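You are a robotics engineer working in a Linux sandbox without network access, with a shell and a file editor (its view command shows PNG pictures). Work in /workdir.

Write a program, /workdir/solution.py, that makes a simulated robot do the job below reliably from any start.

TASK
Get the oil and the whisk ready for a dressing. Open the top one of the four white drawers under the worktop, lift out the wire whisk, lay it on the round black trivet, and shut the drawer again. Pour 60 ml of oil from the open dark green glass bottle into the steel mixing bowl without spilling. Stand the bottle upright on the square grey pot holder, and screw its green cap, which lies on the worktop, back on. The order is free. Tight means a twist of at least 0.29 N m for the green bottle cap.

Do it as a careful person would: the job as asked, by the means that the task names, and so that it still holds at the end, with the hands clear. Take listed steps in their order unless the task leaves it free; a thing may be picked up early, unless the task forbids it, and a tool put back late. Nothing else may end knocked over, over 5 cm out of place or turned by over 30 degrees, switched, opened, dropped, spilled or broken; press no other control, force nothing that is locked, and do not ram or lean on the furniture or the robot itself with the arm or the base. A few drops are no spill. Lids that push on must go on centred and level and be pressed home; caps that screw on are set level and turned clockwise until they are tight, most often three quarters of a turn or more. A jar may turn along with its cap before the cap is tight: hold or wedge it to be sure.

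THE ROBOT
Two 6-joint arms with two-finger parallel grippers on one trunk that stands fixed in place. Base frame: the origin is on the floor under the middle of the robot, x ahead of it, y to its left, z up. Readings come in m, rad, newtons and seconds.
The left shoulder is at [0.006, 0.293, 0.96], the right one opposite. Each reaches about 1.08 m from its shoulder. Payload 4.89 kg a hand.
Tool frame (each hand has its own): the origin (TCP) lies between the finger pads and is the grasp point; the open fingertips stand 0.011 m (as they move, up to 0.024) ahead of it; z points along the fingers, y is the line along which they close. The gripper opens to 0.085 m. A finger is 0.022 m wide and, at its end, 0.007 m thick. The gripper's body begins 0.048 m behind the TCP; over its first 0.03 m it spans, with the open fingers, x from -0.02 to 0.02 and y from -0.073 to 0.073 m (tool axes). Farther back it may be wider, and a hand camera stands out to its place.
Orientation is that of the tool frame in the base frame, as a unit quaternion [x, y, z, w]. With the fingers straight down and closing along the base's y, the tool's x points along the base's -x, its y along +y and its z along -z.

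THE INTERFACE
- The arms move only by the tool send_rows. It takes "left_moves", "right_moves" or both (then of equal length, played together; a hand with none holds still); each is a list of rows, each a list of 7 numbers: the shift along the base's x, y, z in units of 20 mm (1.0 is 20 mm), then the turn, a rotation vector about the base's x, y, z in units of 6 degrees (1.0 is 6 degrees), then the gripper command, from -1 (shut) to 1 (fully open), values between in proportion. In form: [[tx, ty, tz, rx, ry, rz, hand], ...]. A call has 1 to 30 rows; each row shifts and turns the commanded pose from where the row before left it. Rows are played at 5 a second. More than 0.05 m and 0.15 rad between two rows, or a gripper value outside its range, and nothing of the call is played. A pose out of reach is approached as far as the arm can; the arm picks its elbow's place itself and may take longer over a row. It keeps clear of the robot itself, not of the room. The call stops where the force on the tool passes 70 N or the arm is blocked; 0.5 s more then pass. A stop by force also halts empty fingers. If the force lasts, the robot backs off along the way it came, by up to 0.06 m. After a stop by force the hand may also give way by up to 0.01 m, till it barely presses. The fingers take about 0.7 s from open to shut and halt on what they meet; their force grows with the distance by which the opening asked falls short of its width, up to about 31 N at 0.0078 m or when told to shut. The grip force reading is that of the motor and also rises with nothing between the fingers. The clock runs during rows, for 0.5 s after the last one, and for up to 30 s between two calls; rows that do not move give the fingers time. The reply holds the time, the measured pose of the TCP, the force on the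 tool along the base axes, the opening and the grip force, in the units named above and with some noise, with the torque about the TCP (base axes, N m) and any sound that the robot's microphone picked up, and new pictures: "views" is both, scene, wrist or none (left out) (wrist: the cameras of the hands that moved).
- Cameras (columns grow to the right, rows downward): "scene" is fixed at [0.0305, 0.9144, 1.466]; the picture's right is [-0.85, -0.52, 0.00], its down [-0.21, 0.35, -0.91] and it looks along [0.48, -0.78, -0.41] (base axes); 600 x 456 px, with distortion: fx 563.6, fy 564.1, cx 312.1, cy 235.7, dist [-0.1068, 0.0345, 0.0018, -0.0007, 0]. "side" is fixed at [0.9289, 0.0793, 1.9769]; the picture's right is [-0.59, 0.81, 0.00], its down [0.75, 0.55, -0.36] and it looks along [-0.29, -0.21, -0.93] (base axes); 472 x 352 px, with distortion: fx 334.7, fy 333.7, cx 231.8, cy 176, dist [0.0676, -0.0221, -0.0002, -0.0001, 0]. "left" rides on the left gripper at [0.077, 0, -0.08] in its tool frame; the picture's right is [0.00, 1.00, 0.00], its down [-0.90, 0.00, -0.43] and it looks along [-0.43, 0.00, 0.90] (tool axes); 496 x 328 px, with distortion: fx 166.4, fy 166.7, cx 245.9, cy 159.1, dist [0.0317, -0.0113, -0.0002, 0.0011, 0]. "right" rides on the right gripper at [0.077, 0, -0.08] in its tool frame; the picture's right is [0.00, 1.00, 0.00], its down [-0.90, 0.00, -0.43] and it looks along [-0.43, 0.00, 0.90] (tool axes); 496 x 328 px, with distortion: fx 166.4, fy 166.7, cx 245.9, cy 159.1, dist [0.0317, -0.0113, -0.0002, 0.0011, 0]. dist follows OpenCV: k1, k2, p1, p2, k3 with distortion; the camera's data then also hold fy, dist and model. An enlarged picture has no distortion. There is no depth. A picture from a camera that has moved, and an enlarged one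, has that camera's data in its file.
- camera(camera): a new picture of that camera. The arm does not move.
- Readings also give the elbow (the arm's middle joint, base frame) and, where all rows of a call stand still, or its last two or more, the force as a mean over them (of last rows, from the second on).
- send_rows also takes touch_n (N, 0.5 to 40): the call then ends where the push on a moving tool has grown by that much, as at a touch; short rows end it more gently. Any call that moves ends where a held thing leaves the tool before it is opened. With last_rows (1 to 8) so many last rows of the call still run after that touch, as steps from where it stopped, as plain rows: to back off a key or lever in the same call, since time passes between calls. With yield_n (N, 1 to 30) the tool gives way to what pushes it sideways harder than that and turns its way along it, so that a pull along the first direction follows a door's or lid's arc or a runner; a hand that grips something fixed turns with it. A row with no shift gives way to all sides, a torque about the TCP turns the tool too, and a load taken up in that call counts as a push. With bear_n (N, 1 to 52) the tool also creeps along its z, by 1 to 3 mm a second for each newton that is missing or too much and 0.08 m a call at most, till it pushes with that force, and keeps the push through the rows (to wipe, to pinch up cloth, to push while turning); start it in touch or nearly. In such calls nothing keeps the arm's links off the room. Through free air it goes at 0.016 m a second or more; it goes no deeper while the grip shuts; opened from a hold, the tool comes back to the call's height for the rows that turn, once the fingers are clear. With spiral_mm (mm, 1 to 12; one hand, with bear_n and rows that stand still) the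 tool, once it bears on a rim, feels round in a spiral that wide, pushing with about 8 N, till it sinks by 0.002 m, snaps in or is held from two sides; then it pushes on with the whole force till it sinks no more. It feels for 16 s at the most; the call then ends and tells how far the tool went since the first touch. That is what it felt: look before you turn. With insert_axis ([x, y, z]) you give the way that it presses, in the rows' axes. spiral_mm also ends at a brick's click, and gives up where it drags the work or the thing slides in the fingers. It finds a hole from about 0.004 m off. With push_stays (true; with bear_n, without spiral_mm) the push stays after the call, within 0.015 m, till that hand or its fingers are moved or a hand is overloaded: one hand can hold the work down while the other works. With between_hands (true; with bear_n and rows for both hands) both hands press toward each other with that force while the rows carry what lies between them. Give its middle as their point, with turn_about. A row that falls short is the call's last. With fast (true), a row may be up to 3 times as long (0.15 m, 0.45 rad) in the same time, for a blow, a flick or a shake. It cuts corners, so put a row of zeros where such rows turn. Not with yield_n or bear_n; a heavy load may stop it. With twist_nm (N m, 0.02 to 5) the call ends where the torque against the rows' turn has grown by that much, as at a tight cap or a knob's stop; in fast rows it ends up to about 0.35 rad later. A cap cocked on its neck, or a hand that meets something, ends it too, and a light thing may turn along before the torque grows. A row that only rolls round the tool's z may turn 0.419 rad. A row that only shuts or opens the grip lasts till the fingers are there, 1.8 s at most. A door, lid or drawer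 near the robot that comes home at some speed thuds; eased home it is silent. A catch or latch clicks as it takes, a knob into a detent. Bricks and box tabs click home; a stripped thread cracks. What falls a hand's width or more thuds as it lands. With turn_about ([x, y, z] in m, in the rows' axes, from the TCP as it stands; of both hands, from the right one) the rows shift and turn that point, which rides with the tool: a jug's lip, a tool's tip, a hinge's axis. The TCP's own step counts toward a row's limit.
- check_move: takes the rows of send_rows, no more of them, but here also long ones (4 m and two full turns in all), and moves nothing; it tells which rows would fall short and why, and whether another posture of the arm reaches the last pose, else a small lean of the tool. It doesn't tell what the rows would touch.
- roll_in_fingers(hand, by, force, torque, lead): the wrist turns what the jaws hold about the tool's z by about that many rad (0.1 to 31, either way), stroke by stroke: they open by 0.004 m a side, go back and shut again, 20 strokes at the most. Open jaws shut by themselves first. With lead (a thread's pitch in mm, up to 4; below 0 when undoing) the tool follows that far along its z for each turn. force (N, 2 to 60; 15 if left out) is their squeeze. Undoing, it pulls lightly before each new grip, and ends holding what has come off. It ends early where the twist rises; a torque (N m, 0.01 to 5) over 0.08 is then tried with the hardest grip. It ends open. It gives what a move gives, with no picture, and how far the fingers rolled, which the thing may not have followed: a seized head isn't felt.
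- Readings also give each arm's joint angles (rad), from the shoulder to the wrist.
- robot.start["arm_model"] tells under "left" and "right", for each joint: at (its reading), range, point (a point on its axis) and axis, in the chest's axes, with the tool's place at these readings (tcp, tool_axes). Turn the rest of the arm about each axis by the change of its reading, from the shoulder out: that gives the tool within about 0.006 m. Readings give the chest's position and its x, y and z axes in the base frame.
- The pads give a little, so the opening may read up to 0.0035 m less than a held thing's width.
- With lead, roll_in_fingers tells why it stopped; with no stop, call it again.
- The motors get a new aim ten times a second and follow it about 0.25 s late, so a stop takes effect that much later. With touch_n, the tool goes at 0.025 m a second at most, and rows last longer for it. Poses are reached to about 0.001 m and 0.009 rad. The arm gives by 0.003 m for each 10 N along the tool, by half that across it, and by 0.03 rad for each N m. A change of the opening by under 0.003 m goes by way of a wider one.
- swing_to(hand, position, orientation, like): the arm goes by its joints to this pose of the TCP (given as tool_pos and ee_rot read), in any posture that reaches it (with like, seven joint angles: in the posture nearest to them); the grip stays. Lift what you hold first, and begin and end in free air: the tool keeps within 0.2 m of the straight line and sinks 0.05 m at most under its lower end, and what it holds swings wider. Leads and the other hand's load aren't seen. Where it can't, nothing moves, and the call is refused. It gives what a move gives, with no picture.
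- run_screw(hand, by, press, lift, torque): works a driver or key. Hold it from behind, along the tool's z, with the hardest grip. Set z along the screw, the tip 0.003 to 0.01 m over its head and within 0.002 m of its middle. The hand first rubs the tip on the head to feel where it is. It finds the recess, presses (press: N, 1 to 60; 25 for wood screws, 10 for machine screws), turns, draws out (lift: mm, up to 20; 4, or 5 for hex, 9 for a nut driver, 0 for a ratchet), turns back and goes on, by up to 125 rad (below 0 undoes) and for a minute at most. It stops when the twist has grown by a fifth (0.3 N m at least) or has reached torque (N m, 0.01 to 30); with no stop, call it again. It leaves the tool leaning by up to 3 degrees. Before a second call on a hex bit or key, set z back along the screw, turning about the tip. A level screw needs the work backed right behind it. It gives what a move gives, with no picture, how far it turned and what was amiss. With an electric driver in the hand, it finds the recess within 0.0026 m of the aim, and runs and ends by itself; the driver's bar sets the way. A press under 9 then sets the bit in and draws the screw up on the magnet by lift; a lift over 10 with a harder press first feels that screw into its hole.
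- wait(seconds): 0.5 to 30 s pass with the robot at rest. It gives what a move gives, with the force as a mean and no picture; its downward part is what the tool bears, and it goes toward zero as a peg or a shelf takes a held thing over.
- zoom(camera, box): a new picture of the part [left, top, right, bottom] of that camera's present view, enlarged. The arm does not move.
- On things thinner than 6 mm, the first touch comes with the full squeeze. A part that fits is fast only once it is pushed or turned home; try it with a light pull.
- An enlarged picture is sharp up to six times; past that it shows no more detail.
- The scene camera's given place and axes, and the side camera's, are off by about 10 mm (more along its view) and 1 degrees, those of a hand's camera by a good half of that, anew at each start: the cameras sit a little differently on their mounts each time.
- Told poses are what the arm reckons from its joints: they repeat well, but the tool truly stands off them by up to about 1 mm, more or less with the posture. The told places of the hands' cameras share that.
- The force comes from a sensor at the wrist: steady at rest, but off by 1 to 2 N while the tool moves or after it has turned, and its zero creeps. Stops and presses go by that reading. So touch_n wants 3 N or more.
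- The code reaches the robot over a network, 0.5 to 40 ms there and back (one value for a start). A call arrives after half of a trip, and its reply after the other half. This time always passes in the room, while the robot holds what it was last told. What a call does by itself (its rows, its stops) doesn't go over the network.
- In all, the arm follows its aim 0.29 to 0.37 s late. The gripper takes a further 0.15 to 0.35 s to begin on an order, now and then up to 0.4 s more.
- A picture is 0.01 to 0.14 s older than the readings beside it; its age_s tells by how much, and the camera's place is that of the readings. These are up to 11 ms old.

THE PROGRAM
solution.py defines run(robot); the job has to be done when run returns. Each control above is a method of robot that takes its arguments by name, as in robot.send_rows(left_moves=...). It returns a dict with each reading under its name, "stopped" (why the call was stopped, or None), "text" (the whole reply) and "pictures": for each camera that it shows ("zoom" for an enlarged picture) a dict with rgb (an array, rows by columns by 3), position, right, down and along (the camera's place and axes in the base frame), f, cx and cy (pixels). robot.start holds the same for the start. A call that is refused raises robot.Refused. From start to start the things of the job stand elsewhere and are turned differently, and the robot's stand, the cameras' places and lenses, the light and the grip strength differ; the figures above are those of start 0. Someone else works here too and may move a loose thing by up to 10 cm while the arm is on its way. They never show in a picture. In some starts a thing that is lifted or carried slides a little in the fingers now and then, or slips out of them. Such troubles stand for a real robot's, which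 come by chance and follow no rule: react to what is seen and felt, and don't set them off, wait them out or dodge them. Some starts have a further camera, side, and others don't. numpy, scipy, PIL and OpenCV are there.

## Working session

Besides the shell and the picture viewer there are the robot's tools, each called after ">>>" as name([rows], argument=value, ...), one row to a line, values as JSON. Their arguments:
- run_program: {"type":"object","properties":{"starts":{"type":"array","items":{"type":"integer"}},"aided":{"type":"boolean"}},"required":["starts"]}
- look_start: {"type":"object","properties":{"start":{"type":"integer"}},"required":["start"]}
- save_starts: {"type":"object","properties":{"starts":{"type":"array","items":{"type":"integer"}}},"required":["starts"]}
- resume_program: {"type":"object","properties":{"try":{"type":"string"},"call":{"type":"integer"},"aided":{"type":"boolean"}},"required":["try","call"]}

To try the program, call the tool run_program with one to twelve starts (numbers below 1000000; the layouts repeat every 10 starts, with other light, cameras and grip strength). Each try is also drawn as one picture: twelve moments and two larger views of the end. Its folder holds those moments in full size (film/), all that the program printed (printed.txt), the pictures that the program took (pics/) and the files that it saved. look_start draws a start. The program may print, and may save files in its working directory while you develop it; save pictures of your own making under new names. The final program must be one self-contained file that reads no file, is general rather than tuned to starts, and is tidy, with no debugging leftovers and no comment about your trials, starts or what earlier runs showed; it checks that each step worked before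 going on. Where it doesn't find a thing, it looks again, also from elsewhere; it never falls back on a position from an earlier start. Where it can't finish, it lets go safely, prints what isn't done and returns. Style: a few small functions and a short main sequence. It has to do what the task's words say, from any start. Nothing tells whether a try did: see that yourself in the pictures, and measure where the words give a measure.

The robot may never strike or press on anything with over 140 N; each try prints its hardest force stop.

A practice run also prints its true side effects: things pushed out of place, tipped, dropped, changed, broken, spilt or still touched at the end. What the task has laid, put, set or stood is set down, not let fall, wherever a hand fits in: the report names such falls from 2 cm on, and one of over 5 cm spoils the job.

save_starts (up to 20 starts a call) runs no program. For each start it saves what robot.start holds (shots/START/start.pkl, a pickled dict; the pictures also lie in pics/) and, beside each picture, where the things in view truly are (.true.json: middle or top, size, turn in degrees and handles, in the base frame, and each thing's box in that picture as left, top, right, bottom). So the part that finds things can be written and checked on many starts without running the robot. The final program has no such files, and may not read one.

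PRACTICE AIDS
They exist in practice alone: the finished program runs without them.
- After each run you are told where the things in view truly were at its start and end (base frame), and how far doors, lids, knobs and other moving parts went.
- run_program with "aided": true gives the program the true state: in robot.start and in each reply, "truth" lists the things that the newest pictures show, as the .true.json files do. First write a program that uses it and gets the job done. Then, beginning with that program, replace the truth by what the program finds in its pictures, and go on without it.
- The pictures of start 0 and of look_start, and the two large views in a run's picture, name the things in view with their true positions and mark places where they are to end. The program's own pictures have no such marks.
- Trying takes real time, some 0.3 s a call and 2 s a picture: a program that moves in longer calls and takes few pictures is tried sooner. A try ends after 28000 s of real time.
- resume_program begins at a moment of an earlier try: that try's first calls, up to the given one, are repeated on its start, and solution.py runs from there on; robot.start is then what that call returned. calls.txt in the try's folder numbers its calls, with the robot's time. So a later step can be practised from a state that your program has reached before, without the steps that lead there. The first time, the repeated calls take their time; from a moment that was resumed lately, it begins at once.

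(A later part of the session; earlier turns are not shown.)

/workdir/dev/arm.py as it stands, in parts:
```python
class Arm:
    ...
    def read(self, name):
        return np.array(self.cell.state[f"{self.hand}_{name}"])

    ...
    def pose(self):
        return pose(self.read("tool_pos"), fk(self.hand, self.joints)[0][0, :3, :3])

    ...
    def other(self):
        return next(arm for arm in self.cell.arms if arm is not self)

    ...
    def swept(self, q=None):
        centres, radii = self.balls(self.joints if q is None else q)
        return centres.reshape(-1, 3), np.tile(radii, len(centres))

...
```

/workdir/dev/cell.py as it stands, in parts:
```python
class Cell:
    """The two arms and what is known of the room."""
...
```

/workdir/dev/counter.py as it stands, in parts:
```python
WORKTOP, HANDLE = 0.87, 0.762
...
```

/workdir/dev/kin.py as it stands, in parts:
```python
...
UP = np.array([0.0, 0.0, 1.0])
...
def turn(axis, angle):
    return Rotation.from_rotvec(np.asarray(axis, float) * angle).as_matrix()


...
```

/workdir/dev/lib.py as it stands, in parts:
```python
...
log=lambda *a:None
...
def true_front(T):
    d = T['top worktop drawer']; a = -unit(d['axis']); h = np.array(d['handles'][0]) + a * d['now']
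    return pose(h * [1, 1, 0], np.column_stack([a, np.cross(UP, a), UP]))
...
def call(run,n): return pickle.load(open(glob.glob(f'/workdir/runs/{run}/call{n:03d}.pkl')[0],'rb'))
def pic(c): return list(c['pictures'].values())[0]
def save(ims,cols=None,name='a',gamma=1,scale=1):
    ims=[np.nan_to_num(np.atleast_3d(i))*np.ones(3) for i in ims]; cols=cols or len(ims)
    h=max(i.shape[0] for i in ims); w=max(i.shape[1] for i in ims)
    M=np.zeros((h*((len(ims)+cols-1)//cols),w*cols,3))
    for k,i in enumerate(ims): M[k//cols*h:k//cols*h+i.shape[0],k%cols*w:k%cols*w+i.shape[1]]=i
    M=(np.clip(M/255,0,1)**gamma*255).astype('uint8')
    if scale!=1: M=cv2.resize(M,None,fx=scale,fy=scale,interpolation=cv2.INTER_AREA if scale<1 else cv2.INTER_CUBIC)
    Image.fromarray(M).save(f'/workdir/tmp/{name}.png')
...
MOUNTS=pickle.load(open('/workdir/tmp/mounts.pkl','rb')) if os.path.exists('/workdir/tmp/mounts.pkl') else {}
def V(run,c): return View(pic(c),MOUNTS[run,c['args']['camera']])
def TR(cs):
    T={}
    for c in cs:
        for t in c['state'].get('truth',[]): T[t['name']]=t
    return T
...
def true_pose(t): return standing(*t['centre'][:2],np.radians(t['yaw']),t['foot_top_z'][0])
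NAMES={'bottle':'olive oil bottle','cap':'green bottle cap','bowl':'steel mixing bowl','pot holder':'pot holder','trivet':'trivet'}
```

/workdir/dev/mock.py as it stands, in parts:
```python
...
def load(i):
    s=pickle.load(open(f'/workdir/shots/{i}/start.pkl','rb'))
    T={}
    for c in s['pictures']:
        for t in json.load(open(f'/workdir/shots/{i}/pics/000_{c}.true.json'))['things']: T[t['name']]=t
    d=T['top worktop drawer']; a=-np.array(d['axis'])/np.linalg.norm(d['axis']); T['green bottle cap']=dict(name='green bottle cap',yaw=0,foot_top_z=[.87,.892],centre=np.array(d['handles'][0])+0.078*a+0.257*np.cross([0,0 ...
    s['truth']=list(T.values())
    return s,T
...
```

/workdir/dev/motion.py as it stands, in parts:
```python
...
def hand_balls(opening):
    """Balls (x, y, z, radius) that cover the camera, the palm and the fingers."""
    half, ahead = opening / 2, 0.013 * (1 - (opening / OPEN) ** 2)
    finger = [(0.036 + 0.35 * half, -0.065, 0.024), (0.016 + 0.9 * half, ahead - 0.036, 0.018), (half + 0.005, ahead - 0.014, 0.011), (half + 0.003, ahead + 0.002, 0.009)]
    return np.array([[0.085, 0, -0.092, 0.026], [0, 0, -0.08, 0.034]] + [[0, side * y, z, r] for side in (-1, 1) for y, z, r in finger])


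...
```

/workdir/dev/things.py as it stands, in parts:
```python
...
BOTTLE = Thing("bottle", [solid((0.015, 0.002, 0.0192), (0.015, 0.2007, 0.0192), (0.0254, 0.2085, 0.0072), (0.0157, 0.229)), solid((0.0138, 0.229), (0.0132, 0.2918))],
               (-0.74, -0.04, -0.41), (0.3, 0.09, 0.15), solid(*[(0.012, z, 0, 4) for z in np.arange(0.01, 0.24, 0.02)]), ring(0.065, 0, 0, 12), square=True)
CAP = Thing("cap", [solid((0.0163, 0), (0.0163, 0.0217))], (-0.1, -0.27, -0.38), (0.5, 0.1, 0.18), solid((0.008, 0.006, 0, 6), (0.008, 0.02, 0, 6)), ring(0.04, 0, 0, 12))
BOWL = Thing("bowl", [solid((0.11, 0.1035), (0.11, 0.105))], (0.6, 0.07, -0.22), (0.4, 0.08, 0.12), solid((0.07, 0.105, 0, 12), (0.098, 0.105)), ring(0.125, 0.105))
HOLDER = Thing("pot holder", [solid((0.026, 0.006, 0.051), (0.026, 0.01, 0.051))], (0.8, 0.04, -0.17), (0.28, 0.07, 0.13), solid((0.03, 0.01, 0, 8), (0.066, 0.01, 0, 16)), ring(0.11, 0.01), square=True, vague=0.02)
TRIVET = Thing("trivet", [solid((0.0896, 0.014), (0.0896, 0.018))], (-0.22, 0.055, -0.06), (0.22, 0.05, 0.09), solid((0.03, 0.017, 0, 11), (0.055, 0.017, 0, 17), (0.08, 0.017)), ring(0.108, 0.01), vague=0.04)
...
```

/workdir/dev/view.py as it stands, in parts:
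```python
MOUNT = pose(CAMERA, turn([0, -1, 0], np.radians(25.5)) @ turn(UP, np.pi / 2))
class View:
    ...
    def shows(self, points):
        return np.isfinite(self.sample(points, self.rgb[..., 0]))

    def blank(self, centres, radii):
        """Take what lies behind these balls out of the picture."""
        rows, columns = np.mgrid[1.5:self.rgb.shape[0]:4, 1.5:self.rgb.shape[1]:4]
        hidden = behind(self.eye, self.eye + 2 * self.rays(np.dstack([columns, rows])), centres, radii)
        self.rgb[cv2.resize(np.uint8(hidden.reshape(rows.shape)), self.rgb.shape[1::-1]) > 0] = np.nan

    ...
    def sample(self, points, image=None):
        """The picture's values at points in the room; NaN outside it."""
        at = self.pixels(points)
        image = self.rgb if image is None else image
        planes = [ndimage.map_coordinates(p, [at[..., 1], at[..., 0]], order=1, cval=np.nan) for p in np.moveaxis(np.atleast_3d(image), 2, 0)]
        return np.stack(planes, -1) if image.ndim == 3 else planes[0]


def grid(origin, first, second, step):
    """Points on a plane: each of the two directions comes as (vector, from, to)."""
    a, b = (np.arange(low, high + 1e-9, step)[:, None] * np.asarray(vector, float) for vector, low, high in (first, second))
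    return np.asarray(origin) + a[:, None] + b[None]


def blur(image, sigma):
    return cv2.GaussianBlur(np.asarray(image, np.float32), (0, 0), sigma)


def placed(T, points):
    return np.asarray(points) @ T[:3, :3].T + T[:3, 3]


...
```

>>> run_program(starts=[20,21,32,23,24,25,26,27,28,29], aided=true)

```text
start 20: the program ran to its end; ended at 124 s after 158 calls; force stops 0; side effects: none; picture: runs/010_start20/film.png
truly, at the start (base frame, m): top worktop drawer middle [0.828, -0.329, 0.746], slid to 0.0 (shut 0.0, open 0.475); trivet middle [0.66, -0.381, 0.879], turned -46.0 degrees; olive oil bottle middle [0.932, 0.04, 1.016], turned 148.0 degrees; steel mixing bowl middle [1.065, -0.307, 0.922], turned -49.0 degrees; pot holder middle [0.814, -0.15, 0.876], turned -142.0 degrees
truly, at the end (base frame, m): top worktop drawer middle [0.828, -0.329, 0.746], slid to 0.0 (shut 0.0, open 0.475); trivet middle [0.66, -0.381, 0.879], turned -46.0 degrees; olive oil bottle middle [0.932, 0.04, 1.016], turned 148.0 degrees; steel mixing bowl middle [1.065, -0.307, 0.922], turned -49.0 degrees; pot holder middle [0.814, -0.15, 0.876], turned -142.0 degrees
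truly, parts that move: top worktop drawer slides from 0 (shut) to 475 (open) mm: 0 at the start, 0 to 0 on the way, 0 at the end
survey the trivet isn't to be seen
survey the trivet isn't to be seen
open_drawer the drawer has no room to open
open_drawer the drawer has no room to open
move_whisk the whisk isn't to be seen
move_whisk the whisk isn't to be seen
shut_drawer the drawer has no room to open
shut_drawer the drawer has no room to open
pour_oil no arm can take the bottle
pour_oil no arm can take the bottle
cap_bottle no arm can take the cap to the bottle
cap_bottle no arm can take the cap to the bottle

start 21: the program ran to its end; ended at 142 s after 176 calls; force stops 0; side effects: none; picture: runs/010_start21/film.png
truly, at the start (base frame, m): top worktop drawer middle [0.965, 0.192, 0.746], slid to 0.0 (shut 0.0, open 0.475); trivet middle [0.96, 0.024, 0.879], turned 140.0 degrees; olive oil bottle middle [0.679, 0.435, 1.016], turned 96.0 degrees; steel mixing bowl middle [0.901, 0.386, 0.922], turned 136.0 degrees; pot holder middle [0.777, 0.151, 0.876], turned -44.0 degrees
truly, at the end (base frame, m): top worktop drawer middle [0.965, 0.192, 0.746], slid to 0.0 (shut 0.0, open 0.475); trivet middle [0.96, 0.024, 0.879], turned 140.0 degrees; olive oil bottle middle [0.679, 0.435, 1.016], turned 96.0 degrees; steel mixing bowl middle [0.901, 0.386, 0.922], turned 136.0 degrees; pot holder middle [0.777, 0.151, 0.876], turned -44.0 degrees
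truly, parts that move: top worktop drawer slides from 0 (shut) to 475 (open) mm: 0 at the start, 0 to 0 on the way, 0 at the end
survey the trivet isn't to be seen
survey the trivet isn't to be seen
open_drawer the drawer has no room to open
open_drawer the drawer has no room to open
move_whisk the whisk isn't to be seen
move_whisk the whisk isn't to be seen
shut_drawer the drawer has no room to open
shut_drawer the drawer has no room to open
pour_oil no arm can take the bottle
pour_oil no arm can take the bottle
cap_bottle no arm can take the cap to the bottle
cap_bottle no arm can take the cap to the bottle

start 32: the program ran to its end; ended at 319 s after 223 calls; force stops 0; side effects: none; picture: runs/010_start32/film.png
truly, at the start (base frame, m): top worktop drawer middle [0.918, -0.247, 0.746], slid to 0.0 (shut 0.0, open 0.475); trivet middle [0.799, -0.339, 0.879], turned 3.0 degrees; olive oil bottle middle [0.881, 0.206, 1.016], turned 70.0 degrees; steel mixing bowl middle [1.02, -0.05, 0.922], turned -90.0 degrees; pot holder middle [0.8, -0.13, 0.876], turned -90.0 degrees
truly, at the end (base frame, m): top worktop drawer middle [0.918, -0.247, 0.746], slid to -0.0 (shut 0.0, open 0.475); whisk middle [0.787, -0.338, 0.913], turned 179.0 degrees; trivet middle [0.799, -0.339, 0.879], turned 3.0 degrees; olive oil bottle middle [0.784, -0.133, 1.026], turned -98.0 degrees; steel mixing bowl middle [1.02, -0.05, 0.922], turned -90.0 degrees; pot holder middle [0.8, -0.132, 0.876], turned -91.0 degrees; green bottle cap middle [0.782, -0.131, 1.165], turned 13.0 degrees
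truly, parts that move: top worktop drawer slides from 0 (shut) to 475 (open) mm: 0 at the start, 0 to 466.8 on the way, -0 at the end; second worktop drawer slides from 0 (shut) to 475 (open) mm: 0 at the start, 0 to 0 on the way, 0 at the end; oven temperature dial turns from 0 (shut) to 280 (open) degrees: 0 at the start, 0 to 0 on the way, 0 at the end; third worktop drawer slides from 0 (shut) to 475 (open) mm: 0 at the start, 0 to 0 on the way, 0 at the end; oven timer dial turns from 0 (shut) to 300 (open) degrees: 0 at the start, 0 to 0 on the way, 0 at the end

start 23: the program ran to its end; ended at 229 s after 191 calls; force stops 0; side effects: none; picture: runs/010_start23/film.png
truly, at the start (base frame, m): top worktop drawer middle [0.93, 0.156, 0.746], slid to 0.0 (shut 0.0, open 0.475); trivet middle [0.927, -0.042, 0.879], turned 50.0 degrees; olive oil bottle middle [0.478, 0.332, 1.016], turned -53.0 degrees; steel mixing bowl middle [0.969, 0.4, 0.922], turned -46.0 degrees; pot holder middle [0.734, 0.12, 0.876], turned 45.0 degrees
truly, at the end (base frame, m): top worktop drawer middle [0.93, 0.156, 0.746], slid to 0.0 (shut 0.0, open 0.475); whisk middle [0.933, -0.031, 0.913], turned 69.0 degrees; trivet middle [0.927, -0.042, 0.879], turned 50.0 degrees; olive oil bottle middle [0.478, 0.331, 1.016], turned -156.0 degrees; steel mixing bowl middle [0.969, 0.4, 0.922], turned -46.0 degrees; pot holder middle [0.734, 0.12, 0.876], turned 45.0 degrees; green bottle cap middle [0.478, 0.331, 1.155], turned 80.0 degrees
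truly, parts that move: top worktop drawer slides from 0 (shut) to 475 (open) mm: 0 at the start, 0 to 461.1 on the way, 0 at the end; second worktop drawer slides from 0 (shut) to 475 (open) mm: 0 at the start, 0 to 0 on the way, 0 at the end; oven temperature dial turns from 0 (shut) to 280 (open) degrees: 0 at the start, 0 to 0 on the way, 0 at the end; third worktop drawer slides from 0 (shut) to 475 (open) mm: 0 at the start, 0 to 0 on the way, 0 at the end; oven timer dial turns from 0 (shut) to 300 (open) degrees: 0 at the start, 0 to 0 on the way, 0 at the end
pour_oil the bottle isn't where it was
pour_oil the bottle isn't where it was

start 24: the program ran to its end; ended at 220 s after 214 calls; force stops 0; side effects: whisk is still touched; picture: runs/010_start24/film.png
truly, at the start (base frame, m): top worktop drawer middle [0.895, 0.263, 0.746], slid to 0.0 (shut 0.0, open 0.475); trivet middle [0.874, 0.078, 0.879], turned -46.0 degrees; olive oil bottle middle [0.503, 0.557, 1.016], turned 28.0 degrees; steel mixing bowl middle [0.87, 0.52, 0.922], turned 45.0 degrees; pot holder middle [0.728, 0.262, 0.876], turned -45.0 degrees
truly, at the end (base frame, m): top worktop drawer middle [0.895, 0.263, 0.746], slid to 0.0 (shut 0.0, open 0.475); whisk middle [0.542, 0.033, 0.948], turned 60.0 degrees; trivet middle [0.874, 0.078, 0.879], turned -46.0 degrees; olive oil bottle middle [0.503, 0.557, 1.016], turned 28.0 degrees; steel mixing bowl middle [0.87, 0.52, 0.922], turned 45.0 degrees; pot holder middle [0.728, 0.262, 0.876], turned -45.0 degrees; green bottle cap middle [0.594, 0.326, 0.881], turned -45.0 degrees
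truly, parts that move: top worktop drawer slides from 0 (shut) to 475 (open) mm: 0 at the start, 0 to 458.8 on the way, 0 at the end; second worktop drawer slides from 0 (shut) to 475 (open) mm: 0 at the start, 0 to 0 on the way, 0 at the end; oven temperature dial turns from 0 (shut) to 280 (open) degrees: 0 at the start, 0 to 0 on the way, 0 at the end; third worktop drawer slides from 0 (shut) to 475 (open) mm: 0 at the start, 0 to 0 on the way, 0 at the end; oven timer dial turns from 0 (shut) to 300 (open) degrees: 0 at the start, 0 to 0 on the way, 0 at the end
open_drawer the left arm finds no clear way
move_whisk the trivet isn't to be seen
move_whisk the trivet isn't to be seen
pour_oil the bottle isn't to be seen
pour_oil the bottle isn't to be seen
stand_bottle the bottle isn't to be seen
stand_bottle the bottle isn't to be seen
cap_bottle the bottle isn't to be seen
cap_bottle the bottle isn't to be seen

start 25: the program ran to its end; ended at 119 s after 143 calls; force stops 0; side effects: none; picture: runs/010_start25/film.png
truly, at the start (base frame, m): top worktop drawer middle [0.895, 0.192, 0.746], slid to 0.0 (shut 0.0, open 0.475); trivet middle [0.928, -0.021, 0.879], turned -50.0 degrees; olive oil bottle middle [0.489, 0.374, 1.016], turned 16.0 degrees; steel mixing bowl middle [0.876, 0.412, 0.922], turned -25.0 degrees; pot holder middle [0.741, 0.129, 0.876], turned 159.0 degrees; green bottle cap middle [0.594, 0.255, 0.881], turned -45.0 degrees
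truly, at the end (base frame, m): top worktop drawer middle [0.895, 0.192, 0.746], slid to 0.0 (shut 0.0, open 0.475); trivet middle [0.928, -0.021, 0.879], turned -50.0 degrees; olive oil bottle middle [0.489, 0.374, 1.016], turned 16.0 degrees; steel mixing bowl middle [0.876, 0.412, 0.922], turned -25.0 degrees; pot holder middle [0.741, 0.129, 0.876], turned 159.0 degrees
truly, parts that move: top worktop drawer slides from 0 (shut) to 475 (open) mm: 0 at the start, 0 to 0 on the way, 0 at the end
survey the right arm fell short: out of reach
survey the right arm fell short: out of reach
open_drawer the drawer has no room to open
open_drawer the drawer has no room to open
move_whisk the whisk isn't to be seen
move_whisk the whisk isn't to be seen
shut_drawer the drawer has no room to open
shut_drawer the drawer has no room to open
pour_oil no arm can take the bottle
pour_oil no arm can take the bottle
cap_bottle no arm can take the cap to the bottle
cap_bottle no arm can take the cap to the bottle

start 26: the program ran to its end; ended at 122 s after 145 calls; force stops 0; side effects: none; picture: runs/010_start26/film.png
truly, at the start (base frame, m): top worktop drawer middle [0.93, 0.156, 0.746], slid to 0.0 (shut 0.0, open 0.475); trivet middle [0.972, -0.064, 0.879], turned -49.0 degrees; olive oil bottle middle [0.491, 0.42, 1.016], turned 1.0 degrees; steel mixing bowl middle [0.974, 0.441, 0.922], turned -126.0 degrees; pot holder middle [0.789, 0.093, 0.876], turned 125.0 degrees; green bottle cap middle [0.629, 0.219, 0.881], turned -45.0 degrees
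truly, at the end (base frame, m): top worktop drawer middle [0.93, 0.156, 0.746], slid to 0.0 (shut 0.0, open 0.475); trivet middle [0.972, -0.064, 0.879], turned -49.0 degrees; olive oil bottle middle [0.491, 0.42, 1.016], turned 1.0 degrees; steel mixing bowl middle [0.974, 0.441, 0.922], turned -126.0 degrees; pot holder middle [0.789, 0.093, 0.876], turned 125.0 degrees
truly, parts that move: top worktop drawer slides from 0 (shut) to 475 (open) mm: 0 at the start, 0 to 0 on the way, 0 at the end
survey the right arm fell short: out of reach
survey the right arm fell short: out of reach
open_drawer the drawer has no room to open
open_drawer the drawer has no room to open
move_whisk the whisk isn't to be seen
move_whisk the whisk isn't to be seen
shut_drawer the drawer has no room to open
shut_drawer the drawer has no room to open
pour_oil no arm can take the bottle
pour_oil no arm can take the bottle
cap_bottle no arm can take the cap to the bottle
cap_bottle no arm can take the cap to the bottle

start 27: the program ran to its end; ended at 227 s after 226 calls; force stops 0; side effects: whisk is still touched; picture: runs/010_start27/film.png
truly, at the start (base frame, m): top worktop drawer middle [0.965, 0.262, 0.746], slid to 0.0 (shut 0.0, open 0.475); trivet middle [0.989, 0.03, 0.879], turned -130.0 degrees; olive oil bottle middle [0.725, 0.399, 1.016], turned 171.0 degrees; steel mixing bowl middle [0.898, 0.474, 0.922], turned -45.0 degrees; pot holder middle [0.842, 0.194, 0.876], turned -23.0 degrees
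truly, at the end (base frame, m): top worktop drawer middle [0.965, 0.262, 0.746], slid to 0.0 (shut 0.0, open 0.475); whisk middle [0.975, 0.025, 0.944], turned -171.0 degrees; trivet middle [0.989, 0.03, 0.879], turned -130.0 degrees; olive oil bottle middle [0.725, 0.399, 1.016], turned 171.0 degrees; steel mixing bowl middle [0.898, 0.474, 0.922], turned -45.0 degrees; pot holder middle [0.842, 0.194, 0.876], turned -23.0 degrees; oven temperature dial middle [1.151, -0.002, 0.808], turned to 0.0 degrees (shut 0.0, open 280.0); oven timer dial middle [1.194, -0.046, 0.808], turned to 0.0 degrees (shut 0.0, open 300.0); tomato slice middle [1.128, 0.291, 0.882], turned -159.0 degrees; tomato slice middle [1.109, 0.303, 0.877], turned 54.0 degrees; tomato slice middle [1.143, 0.295, 0.887], turned 125.0 degrees; clear plastic bowl middle [1.138, 0.325, 0.906], turned -45.0 degrees; tomato slice middle [1.11, 0.337, 0.887], turned -126.0 degrees; tomato slice middle [1.172, 0.312, 0.877], turned -112.0 degrees; onion piece middle [1.347, -0.005, 0.927], turned -45.0 degrees; tomato slice middle [1.114, 0.352, 0.882], turned 107.0 degrees
truly, parts that move: top worktop drawer slides from 0 (shut) to 475 (open) mm: 0 at the start, 0 to 458 on the way, 0 at the end; second worktop drawer slides from 0 (shut) to 475 (open) mm: 0 at the start, 0 to 0 on the way, 0 at the end; oven temperature dial turns from 0 (shut) to 280 (open) degrees: 0 at the start, 0 to 0 on the way, 0 at the end; third worktop drawer slides from 0 (shut) to 475 (open) mm: 0 at the start, 0 to 0 on the way, 0 at the end; oven timer dial turns from 0 (shut) to 300 (open) degrees: 0 at the start, 0 to 0 on the way, 0 at the end
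move_whisk the trivet isn't to be seen
move_whisk the trivet isn't to be seen
pour_oil the bottle isn't to be seen
pour_oil the bottle isn't to be seen
stand_bottle the bottle isn't to be seen
stand_bottle the bottle isn't to be seen
cap_bottle the bottle isn't to be seen
cap_bottle the bottle isn't to be seen

start 28: the program ran to its end; ended at 165 s after 179 calls; force stops 0; side effects: whisk is still touched; picture: runs/010_start28/film.png
truly, at the start (base frame, m): top worktop drawer middle [0.757, -0.258, 0.746], slid to 0.0 (shut 0.0, open 0.475); trivet middle [0.579, -0.231, 0.879], turned 162.0 degrees; olive oil bottle middle [0.957, 0.04, 1.016], turned 70.0 degrees; steel mixing bowl middle [0.969, -0.24, 0.922], turned 122.0 degrees; pot holder middle [0.756, -0.092, 0.876], turned -135.0 degrees
truly, at the end (base frame, m): top worktop drawer middle [0.519, -0.02, 0.746], slid to 0.3372 (shut 0.0, open 0.475); whisk middle [0.419, 0.066, 0.946], turned -137.0 degrees; trivet middle [0.593, -0.324, 0.879], turned 160.0 degrees; olive oil bottle middle [0.957, 0.04, 1.016], turned 70.0 degrees; steel mixing bowl middle [0.969, -0.24, 0.922], turned 122.0 degrees; pot holder middle [0.756, -0.092, 0.876], turned -135.0 degrees; green bottle cap middle [0.82, 0.042, 0.881], turned -135.0 degrees
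truly, parts that move: top worktop drawer slides from 0 (shut) to 475 (open) mm: 0 at the start, 0 to 337.2 on the way, 337.2 at the end; second worktop drawer slides from 0 (shut) to 475 (open) mm: 0 at the start, 0 to 0 on the way, 0 at the end; oven temperature dial turns from 0 (shut) to 280 (open) degrees: 0 at the start, 0 to 0 on the way, 0 at the end; third worktop drawer slides from 0 (shut) to 475 (open) mm: 0 at the start, 0 to 0 on the way, 0 at the end; oven timer dial turns from 0 (shut) to 300 (open) degrees: 0 at the start, 0 to 0 on the way, 0 at the end
survey the trivet isn't to be seen
open_drawer the right arm finds no clear way
move_whisk the trivet isn't to be seen
move_whisk the trivet isn't to be seen
shut_drawer the left arm finds no clear way
shut_drawer the left arm finds no clear way
pour_oil the left arm finds no clear way
pour_oil the left arm finds no clear way
cap_bottle no arm can take the cap to the bottle
cap_bottle no arm can take the cap to the bottle

start 29: the program ran to its end; ended at 168 s after 178 calls; force stops 0; side effects: olive oil/cap is still touched; whisk was dropped, not set down; whisk was let fall 20 cm into its place; picture: runs/010_start29/film.png
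truly, at the start (base frame, m): top worktop drawer middle [0.824, 0.404, 0.746], slid to 0.0 (shut 0.0, open 0.475); trivet middle [0.853, 0.168, 0.879], turned 60.0 degrees; olive oil bottle middle [0.479, 0.695, 1.016], turned -111.0 degrees; steel mixing bowl middle [0.868, 0.701, 0.922], turned -141.0 degrees; pot holder middle [0.641, 0.409, 0.876], turned -43.0 degrees
truly, at the end (base frame, m): top worktop drawer middle [0.515, 0.095, 0.746], slid to 0.4371 (shut 0.0, open 0.475); whisk middle [0.564, 0.219, 0.744], turned 148.0 degrees; trivet middle [0.853, 0.168, 0.879], turned 60.0 degrees; olive oil bottle middle [0.479, 0.695, 1.016], turned -111.0 degrees; steel mixing bowl middle [0.868, 0.701, 0.922], turned -141.0 degrees; pot holder middle [0.641, 0.409, 0.876], turned -43.0 degrees; green bottle cap middle [0.523, 0.466, 0.93], turned -45.0 degrees; oven glove middle [0.598, 0.868, 0.884], turned -54.0 degrees; tomato slice middle [0.968, 0.478, 0.887], turned -126.0 degrees
truly, parts that move: top worktop drawer slides from 0 (shut) to 475 (open) mm: 0 at the start, 0 to 437.1 on the way, 437.1 at the end; second worktop drawer slides from 0 (shut) to 475 (open) mm: 0 at the start, 0 to 0 on the way, 0 at the end; oven temperature dial turns from 0 (shut) to 280 (open) degrees: 0 at the start, 0 to 0 on the way, 0 at the end; third worktop drawer slides from 0 (shut) to 475 (open) mm: 0 at the start, 0 to 0 on the way, 0 at the end; oven timer dial turns from 0 (shut) to 300 (open) degrees: 0 at the start, 0 to 0 on the way, 0 at the end
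move_whisk the trivet isn't to be seen
move_whisk the trivet isn't to be seen
shut_drawer the left arm finds no clear way
shut_drawer the left arm finds no clear way
pour_oil the left arm finds no clear way
pour_oil the left arm finds no clear way
cap_bottle the bottle isn't to be seen
cap_bottle the bottle isn't to be seen
```

```bash
cd /workdir/dev; for r in 20 21 24 25 27; do echo "== $r"; grep -v "^#\|^{" ../runs/010_start$r/log.txt | grep "^bottle\|^trivet\|^cap\|^pot\|^bowl\|^front\|^whisk\|^again" | sed 's/\[.*//' | cut -c1-40 | head -34 | tr '\n' '|'; echo; done; grep -h "out of reach" ../runs/010_start2[56]/log.txt | head -3 | cut -c1-500
```

```text
== 20
front |bottle 2 0.55 0.82 |bottle 2 0.59 0.88 |bowl 2 0.51 0.99 |bowl 2 0.57 0.72 |pot holder 2 0.84 0.67 |pot holder 2 0.89 0.68 |trivet 2 0.29 0.76 |trivet 2 0.18 0.48 |trivet 2 0.26 0.71 |trivet 2 0.22 0.5 |trivet 2 0.21 0.74 |trivet 2 0.32 0.73 |trivet 2 0.18 0.51 |trivet 2 0.42 0.88 |trivet 1 0.23 0.77 |trivet 2 0.42 0.88 |trivet 1 0.22 0.75 |trivet 2 0.31 0.82 |trivet 2 0.16 0.41 |front |bottle 2 0.59 0.89 |bowl 2 0.57 0.7 |pot holder 2 0.87 0.69 |trivet 2 0.27 0.79 |trivet 2 0.16 0.5 |trivet 2 0.26 0.77 |trivet 2 0.22 0.56 |trivet 2 0.23 0.82 |trivet 2 0.32 0.72 |trivet 2 0.19 0.49 |trivet 2 0.43 0.88 |trivet 1 0.23 0.29 |trivet 2 0.44 0.9 |
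== 21
front |bottle 2 0.63 0.71 |bottle 2 0.61 0.82 |bowl 2 0.59 0.98 |bowl 2 0.48 0.58 |pot holder 2 0.86 0.68 |pot holder 2 0.8 0.39 |pot holder 2 0.91 0.55 |pot holder 2 0.82 0.36 |pot holder 2 0.81 0.8 |pot holder 2 0.78 0.39 |pot holder 2 0.9 0.73 |pot holder 2 0.84 0.42 |trivet 2 0.4 0.89 |trivet 2 0.16 0.64 |trivet 2 0.33 0.9 |trivet 2 0.16 0.43 |trivet 2 0.3 0.93 |trivet 2 0.14 0.34 |trivet 2 0.38 0.86 |trivet 2 0.14 0.62 |trivet 2 0.31 0.29 |trivet 2 0.3 0.91 |trivet 1 0.23 0.9 |trivet 2 0.25 0.31 |front |bottle 2 0.6 0.79 |bowl 2 0.48 0.79 |pot holder 2 0.79 0.41 |trivet 2 0.39 0.92 |trivet 2 0.14 0.49 |trivet 2 0.4 0.88 |trivet 2 0.15 0.53 |trivet 2 0.36 0.89 |
== 24
front |bottle 2 0.59 0.77 |bottle 2 0.59 0.68 |bowl 2 0.69 1.0 |bowl 2 0.66 0.91 |pot holder 2 0.92 0.76 |pot holder 2 0.78 0.43 |trivet 2 0.45 0.87 |trivet 2 0.15 0.63 |trivet 2 0.45 0.85 |trivet 2 0.16 0.61 |trivet 2 0.44 0.88 |trivet 2 0.15 0.58 |trivet 2 0.45 0.83 |trivet 2 0.18 0.61 |trivet 2 0.38 0.87 |trivet 1 0.26 0.76 |cap 2 0.88 0.91 |cap 2 0.94 0.52 |whisk 0.6590004 0.4787996 |whisk 0.687716 0.4738171 |whisk 0.48766243 0.39248908 |again (array(|trivet 2 0.1 0.49 |trivet 2 0.39 0.51 |trivet 2 0.09 0.45 |trivet 2 0.22 0.31 |trivet 2 0.27 0.11 |trivet 2 0.39 0.46 |trivet 2 0.19 0.32 |trivet 2 0.09 0.3 |trivet 2 0.41 0.48 |trivet 2 0.09 0.27 |trivet 2 0.21 0.32 |
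== 25
front |bottle 2 0.43 0.84 |bottle 2 0.46 0.74 |bowl 2 0.62 0.99 |bowl 2 0.57 0.97 |pot holder 2 0.89 0.77 |pot holder 2 0.79 0.42 |trivet 2 0.35 0.84 |trivet 2 0.14 0.75 |trivet 2 0.36 0.88 |trivet 2 0.13 0.5 |trivet 2 0.33 0.88 |trivet 2 0.15 0.6 |trivet 2 0.41 0.59 |trivet 1 0.41 0.21 |trivet 2 0.45 0.46 |trivet 1 0.03 0.22 |front |bottle 2 0.46 0.81 |bowl 2 0.56 0.94 |pot holder 2 0.8 0.43 |trivet 2 0.34 0.81 |trivet 2 0.13 0.45 |trivet 2 0.36 0.87 |trivet 2 0.12 0.7 |trivet 2 0.32 0.9 |trivet 2 0.17 0.54 |trivet 2 0.36 0.55 |trivet 1 0.42 0.22 |trivet 2 0.42 0.37 |bowl 2 0.56 0.95 |bottle 2 0.45 0.71 |bottle 2 0.45 0.76 |bowl 2 0.56 0.92 |
== 27
front |bottle 2 0.65 0.91 |bottle 2 0.65 0.82 |bowl 2 0.48 0.86 |bowl 2 0.52 0.49 |pot holder 2 0.85 0.64 |pot holder 2 0.84 0.38 |pot holder 2 0.86 0.61 |pot holder 2 0.81 0.43 |trivet 2 0.29 0.39 |trivet 2 0.28 0.88 |trivet 2 0.22 0.49 |trivet 2 0.32 0.91 |trivet 2 0.22 0.44 |trivet 2 0.31 0.63 |trivet 2 0.21 0.63 |trivet 2 0.38 0.79 |trivet 1 0.28 0.91 |cap 2 0.91 0.9 |cap 2 0.96 0.58 |whisk 0.87369365 0.42278996 |whisk 0.86351615 0.41817716 |whisk 0.50867516 0.4194562 |again (array(|trivet 2 0.17 0.35 |trivet 2 0.22 0.23 |trivet 2 0.26 0.5 |trivet 1 0.21 0.1 |trivet 2 0.36 0.19 |trivet 2 0.25 0.71 |trivet 2 0.19 0.47 |trivet 2 0.26 0.22 |trivet 2 0.24 0.43 |trivet 2 0.34 0.18 |
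#50 30.0 send r 28 [0.145, 0.1314, 1.5377] [-2.0, 3.4, 2.3] [-0.64, 0.02, -0.34] 0.0851  right hand out of reach, approached as far as the arm can: row 20 (row 20: the arm would meet the robot's body; short by 0.041 m and 0.052 rad)
TROUBLE the right arm fell short: out of reach
#95 64.9 send r 28 [0.1449, 0.1308, 1.5384] [-2.1, 2.7, 3.5] [-0.74, 0.07, -0.29] 0.0851  right hand out of reach, approached as far as the arm can: row 20 (row 20: the arm would meet the robot's body; short by 0.041 m and 0.052 rad)
```

View /workdir/runs/010_start32/film.png

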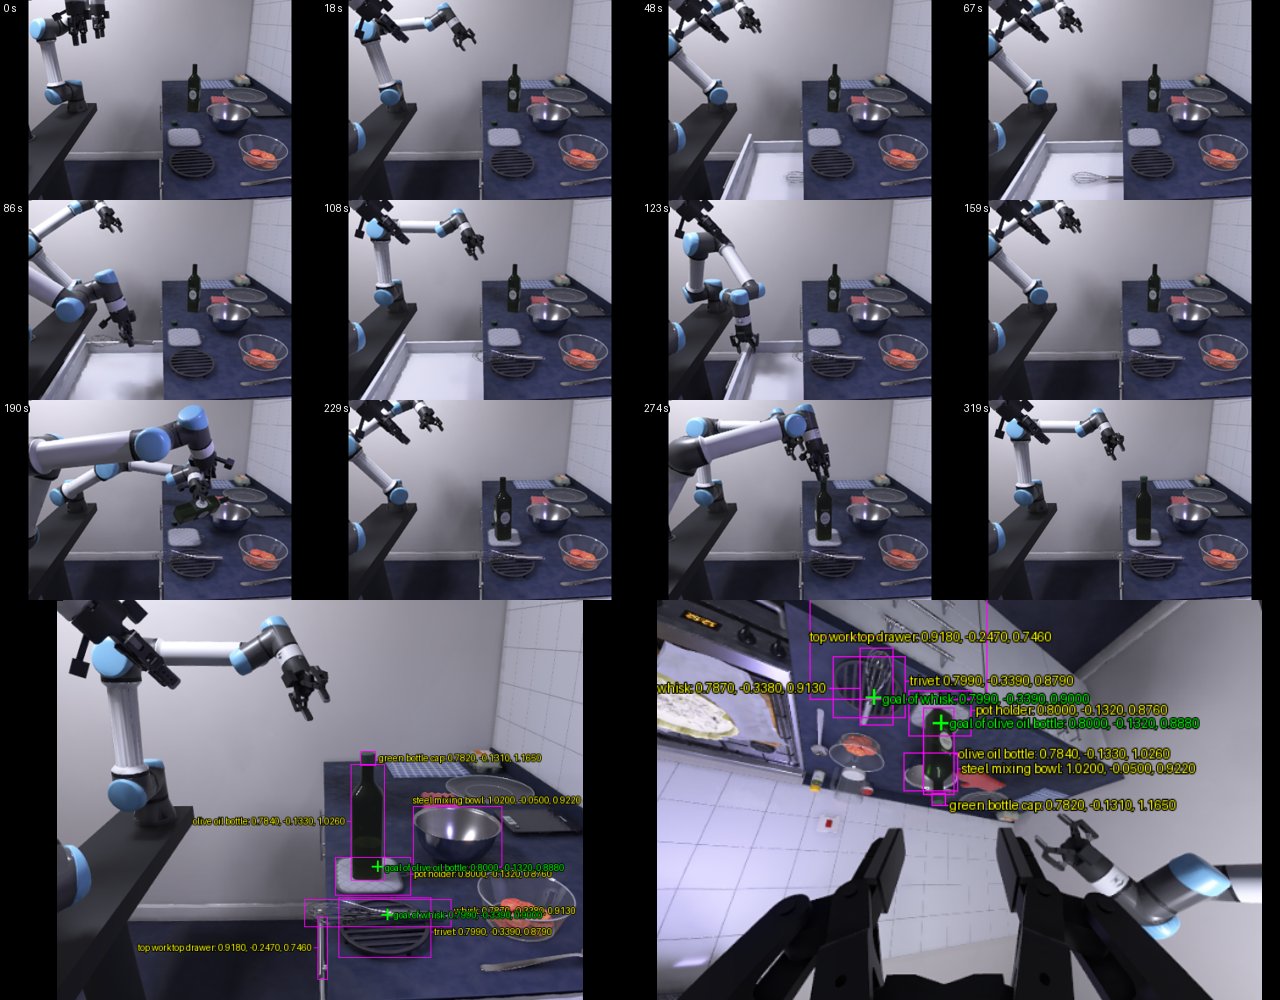

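```bash
cd /workdir/dev; cat >> lib.py <<'EOF'
import re
def mounts(run):
    if (run,'left') not in MOUNTS:
        L=[l for l in open(f'/workdir/runs/{run}/log.txt') if l.startswith('mount')][:2]
        for h,l in zip(('left','right'),L):
            x=np.array([float(v) for v in re.findall(r'-?\d+\.\d*',l)[1:]]); MOUNTS[run,h]=pose(MOUNT[:3,3]+x[:3],turn(x[3:],1)@MOUNT[:3,:3])
    return MOUNTS
def blanked(run,c):
    mounts(run); v=V(run,c)
    class R: start=c['state']
    cell=Cell(R); arm=cell.arms[c['args']['camera']=='right']
    own=hand_balls(arm.read('width'))[1:]; v.raw=v.rgb.copy()
    v.blank(placed(v.tool,own[:,:3]),own[:,3]); v.blank(*arm.other.swept()); return v
def finds(run):
    last=[]
    for l in open(f'/workdir/runs/{run}/log.txt'):
        if m:=re.match(r'#(\d+) (zoom|camera)',l): last.append(int(m[1]))
        elif m:=re.match(r'(bottle|trivet|cap|pot holder|bowl) (\d) ',l): yield m[1],last[-int(m[2]):],l
R10=[f'010_start{r}' for r in [20,21,32,23,24,25,26,27,28,29]]
THINGS={t.name:t for t in (BOTTLE,CAP,BOWL,HOLDER,TRIVET)}
EOF
cat > t.py <<'EOF'
from lib import *
r='010_start24'; f=list(finds(r)); ims=[]
for k in (0,1,3,5,7,17):
    for n in f[k][1]: ims.append(blanked(r,call(r,n)).rgb[::-1,::-1]); print(f[k][0],ims[-1].shape)
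save(ims,4,scale=.65,gamma=.75)
EOF
python3 t.py
```

```text
bottle (324, 496, 3)
bottle (324, 496, 3)
bottle (324, 496, 3)
bottle (324, 496, 3)
bowl (324, 496, 3)
bowl (324, 496, 3)
pot holder (324, 496, 3)
pot holder (324, 496, 3)
trivet (324, 496, 3)
trivet (324, 496, 3)
cap (324, 496, 3)
cap (324, 496, 3)
```

View /workdir/tmp/a.png

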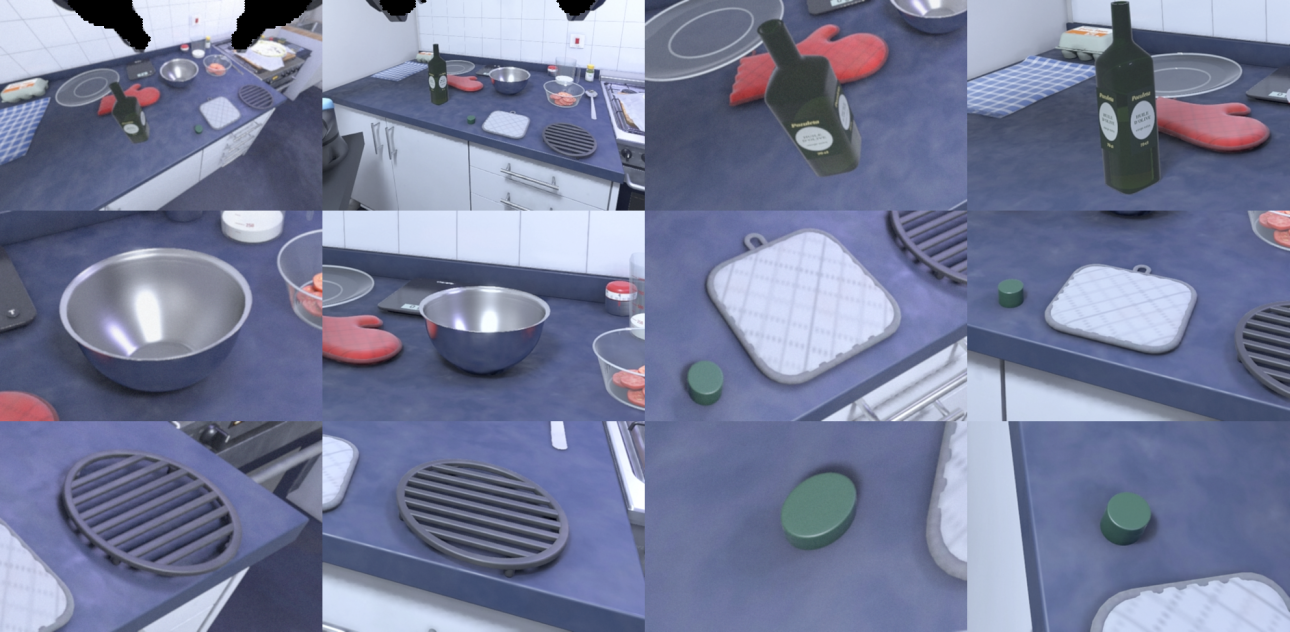

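```bash
cd /workdir/dev; cat > t.py <<'EOF'
from lib import *
ims=[]
for r,ks in (('010_start24',(18,20)),('010_start27',(19,)),('010_start29',(-99,)),('010_start23',(-7,-6))):
    f=list(finds(r)); print(r,[(k,x[0][:3],x[1][0],*x[2].split('[')[0].split()[-2:]) for k,x in enumerate(f)][8:26] if r[-1] in '93' else '')
    for k in ks:
      if k==-99: k=[j for j,x in enumerate(f) if x[0]=='cap'][1]+1
      for n in f[k][1]: ims.append(blanked(r,call(r,n)).rgb[::-1,::-1]); print(f[k][2].strip())
save(ims,4,scale=.65,gamma=.75)
EOF
python3 t.py
```

```text
010_start24 
trivet 2 0.1 0.49 [ 0.87    0.0756 -0.0878  1.0122]
trivet 2 0.1 0.49 [ 0.87    0.0756 -0.0878  1.0122]
trivet 2 0.09 0.45 [ 0.8642  0.0697 -0.1068  0.9168]
trivet 2 0.09 0.45 [ 0.8642  0.0697 -0.1068  0.9168]
010_start27 
trivet 2 0.17 0.35 [1.0039 0.0286 0.1789 0.9933]
trivet 2 0.17 0.35 [1.0039 0.0286 0.1789 0.9933]
010_start29 [(8, 'tri', 34, '0.22', '0.24'), (9, 'tri', 37, '0.27', '0.3'), (10, 'tri', 40, '0.39', '0.91'), (11, 'tri', 42, '0.31', '0.92'), (12, 'cap', 44, '0.9', '0.98'), (13, 'cap', 46, '0.92', '0.67'), (14, 'tri', 65, '0.13', '0.27'), (15, 'tri', 67, '0.27', '0.37'), (16, 'tri', 70, '0.21', '0.23'), (17, 'tri', 72, '0.19', '0.22'), (18, 'tri', 75, '0.23', '0.58'), (19, 'tri', 78, '0.13', '0.25'), (20, 'tri', 80, '0.26', '0.34'), (21, 'tri', 83, '0.18', '0.25'), (22, 'tri', 85, '0.21', '0.23'), (23, 'tri', 88, '0.22', '0.3'), (24, 'bow', 93, '0.34', '1.0'), (25, 'bot', 94, '0.16', '0.33')]
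trivet 2 0.13 0.27 [ 0.86    0.142  -0.1371  1.0036]
trivet 2 0.13 0.27 [ 0.86    0.142  -0.1371  1.0036]
010_start23 [(8, 'tri', 33, '0.42', '0.87'), (9, 'tri', 35, '0.18', '0.53'), (10, 'tri', 38, '0.34', '0.86'), (11, 'tri', 40, '0.2', '0.54'), (12, 'tri', 43, '0.4', '0.87'), (13, 'tri', 45, '0.24', '0.71'), (14, 'tri', 48, '0.41', '0.9'), (15, 'tri', 50, '0.25', '0.94'), (16, 'cap', 51, '0.89', '0.93'), (17, 'cap', 53, '0.93', '0.65'), (18, 'tri', 72, '0.24', '0.89'), (19, 'tri', 74, '0.53', '0.92'), (20, 'tri', 76, '0.23', '0.87'), (21, 'tri', 79, '0.37', '0.92'), (22, 'tri', 81, '0.23', '0.84'), (23, 'tri', 84, '0.38', '0.54'), (24, 'tri', 86, '0.23', '0.69'), (25, 'tri', 89, '0.51', '0.82')]
bottle 2 0.56 0.25 [0.48   0.3513 0.6495 1.    ]
bottle 2 0.56 0.25 [0.48   0.3513 0.6495 1.    ]
bottle 2 0.55 0.85 [0.4779 0.3323 0.6703 0.9998]
bottle 2 0.55 0.85 [0.4779 0.3323 0.6703 0.9998]
```

View /workdir/tmp/a.png

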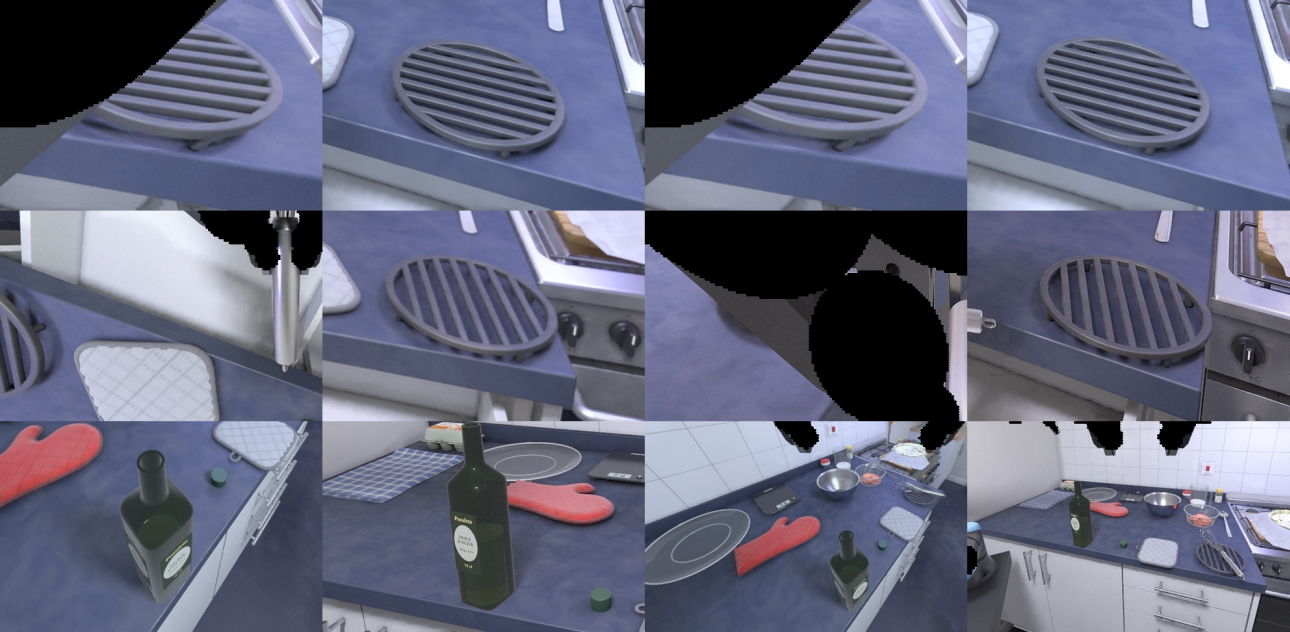

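```bash
cd /workdir/dev; cat > t.py <<'EOF'
from lib import *
from collections import defaultdict
St=defaultdict(list); data=[]
for r in R10:
    cs={}; T={}; seen=set(); F=true_front(load(int(r[-1]))[1])
    for name,ns,l in finds(r):
        th=THINGS[name]
        for n in ns:
            c=call(r,n); T.update(TR([c]))
        for n in ns:
            c=call(r,n); t=TR([c]).get(NAMES[name])
            if not t: continue
            P=true_pose(t); key=(name,c['args']['camera'],tuple(np.round(pic(c)['position'],2)),'box' in c['args'] and round(pic(c)['f'],-2),tuple(P[:2,3].round(2)))
            if key in seen or P[2,3]>.89: continue
            seen.add(key); v=blanked(r,c); pts=placed(P,np.vstack(th.parts)); d=v.eye-P[:3,3]; el=np.degrees(np.arcsin(d[2]/norm(d)))
            if v.shows(pts).mean()<.6: continue
            data.append((r,n,name,P,F))
            s=max(.7,{'trivet':.006,'cap':.002}.get(name,.004)*v.focal[0]/norm(d))
            ok=np.isfinite(v.rgb); im=blur(np.nan_to_num(v.rgb),s)/(blur(ok,s)+1e-6); im[~ok]=np.nan
            logs=np.log(im+8)@np.array([[1, 1, 1], [3, -3, 0], [0, -3, 3]]).T / 3
            w=v.sample(placed(F, grid(WORKTOP * UP, ([1, 0, 0], 0.02, 0.7), ([0, 1, 0], -0.25, 0.9), 0.01)), logs).reshape(-1, 3); w=w[np.isfinite(w).all(1)]
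            ref=np.median(w[w[:,2]>=np.median(w[:,2])],0)
            St[name].append([el,norm(d),*np.nanmedian(v.sample(placed(P,th.inside),logs),0)-ref,*ref,*np.median(w,0)-ref])
pickle.dump(data,open('../tmp/data10.pkl','wb'))
for k,a in St.items(): print(k,len(a)); print(np.percentile(a,[0,10,50,90,100],0).round(2))
EOF
python3 t.py
```

```text
bottle 66
[[23.35  0.22 -1.05 -0.08 -0.51  3.92 -0.14  0.23 -0.05 -0.   -0.21]
 [27.56  0.55 -0.79 -0.05 -0.48  4.07 -0.13  0.28 -0.01  0.01 -0.14]
 [36.11  0.76 -0.67 -0.03 -0.41  4.34 -0.06  0.33  0.04  0.01 -0.07]
 [67.59  1.   -0.53  0.   -0.36  4.51 -0.02  0.37  0.07  0.02 -0.04]
 [72.53  1.2  -0.44  0.03 -0.32  4.67 -0.01  0.4   0.12  0.02 -0.04]]
bowl 51
[[21.6   0.31 -0.01 -0.   -0.31  3.76 -0.13  0.09 -0.98 -0.09 -0.22]
 [25.06  0.76  0.43  0.06 -0.3   4.05 -0.11  0.31  0.03  0.01 -0.16]
 [31.71  0.91  0.54  0.07 -0.25  4.32 -0.06  0.35  0.07  0.02 -0.08]
 [42.05  1.14  0.63  0.08 -0.22  4.46 -0.02  0.39  0.2   0.04 -0.05]
 [50.01  1.29  0.9   0.08 -0.    4.6  -0.    0.41  0.37  0.06 -0.04]]
pot holder 57
[[29.3   0.45  0.2   0.03 -0.29  3.9  -0.13  0.3  -0.07  0.01 -0.11]
 [33.87  0.62  0.63  0.04 -0.27  4.08 -0.1   0.31  0.01  0.01 -0.08]
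 [43.35  0.75  0.84  0.05 -0.24  4.38 -0.05  0.37  0.04  0.01 -0.06]
 [53.97  0.87  0.92  0.06 -0.19  4.65 -0.02  0.41  0.08  0.02 -0.04]
 [68.88  0.97  0.94  0.06 -0.18  4.72 -0.01  0.43  0.11  0.04 -0.02]]
trivet 117
[[26.97  0.15 -0.42  0.04 -0.21  3.98 -0.13  0.25 -0.16  0.01 -0.13]
 [30.52  0.53 -0.35  0.04 -0.16  4.1  -0.1   0.31 -0.09  0.01 -0.1 ]
 [37.47  0.74 -0.18  0.05 -0.09  4.45 -0.05  0.38  0.03  0.02 -0.07]
 [54.45  0.89 -0.    0.06 -0.01  4.68 -0.02  0.44  0.09  0.03 -0.05]
 [78.65  0.98  0.24  0.07  0.04  4.87 -0.    0.47  0.2   0.04 -0.04]]
cap 26
[[35.6   0.16 -0.28 -0.29 -0.48  4.09 -0.15  0.23 -0.1  -0.   -0.11]
 [41.67  0.3  -0.11 -0.28 -0.46  4.16 -0.12  0.29 -0.01  0.   -0.08]
 [54.44  0.52  0.01 -0.27 -0.44  4.31 -0.07  0.33  0.03  0.01 -0.03]
 [71.05  0.75  0.09 -0.15 -0.32  4.57 -0.03  0.39  0.08  0.02 -0.02]
 [78.58  0.83  0.34 -0.04 -0.19  4.74 -0.02  0.4   0.09  0.03 -0.01]]
```

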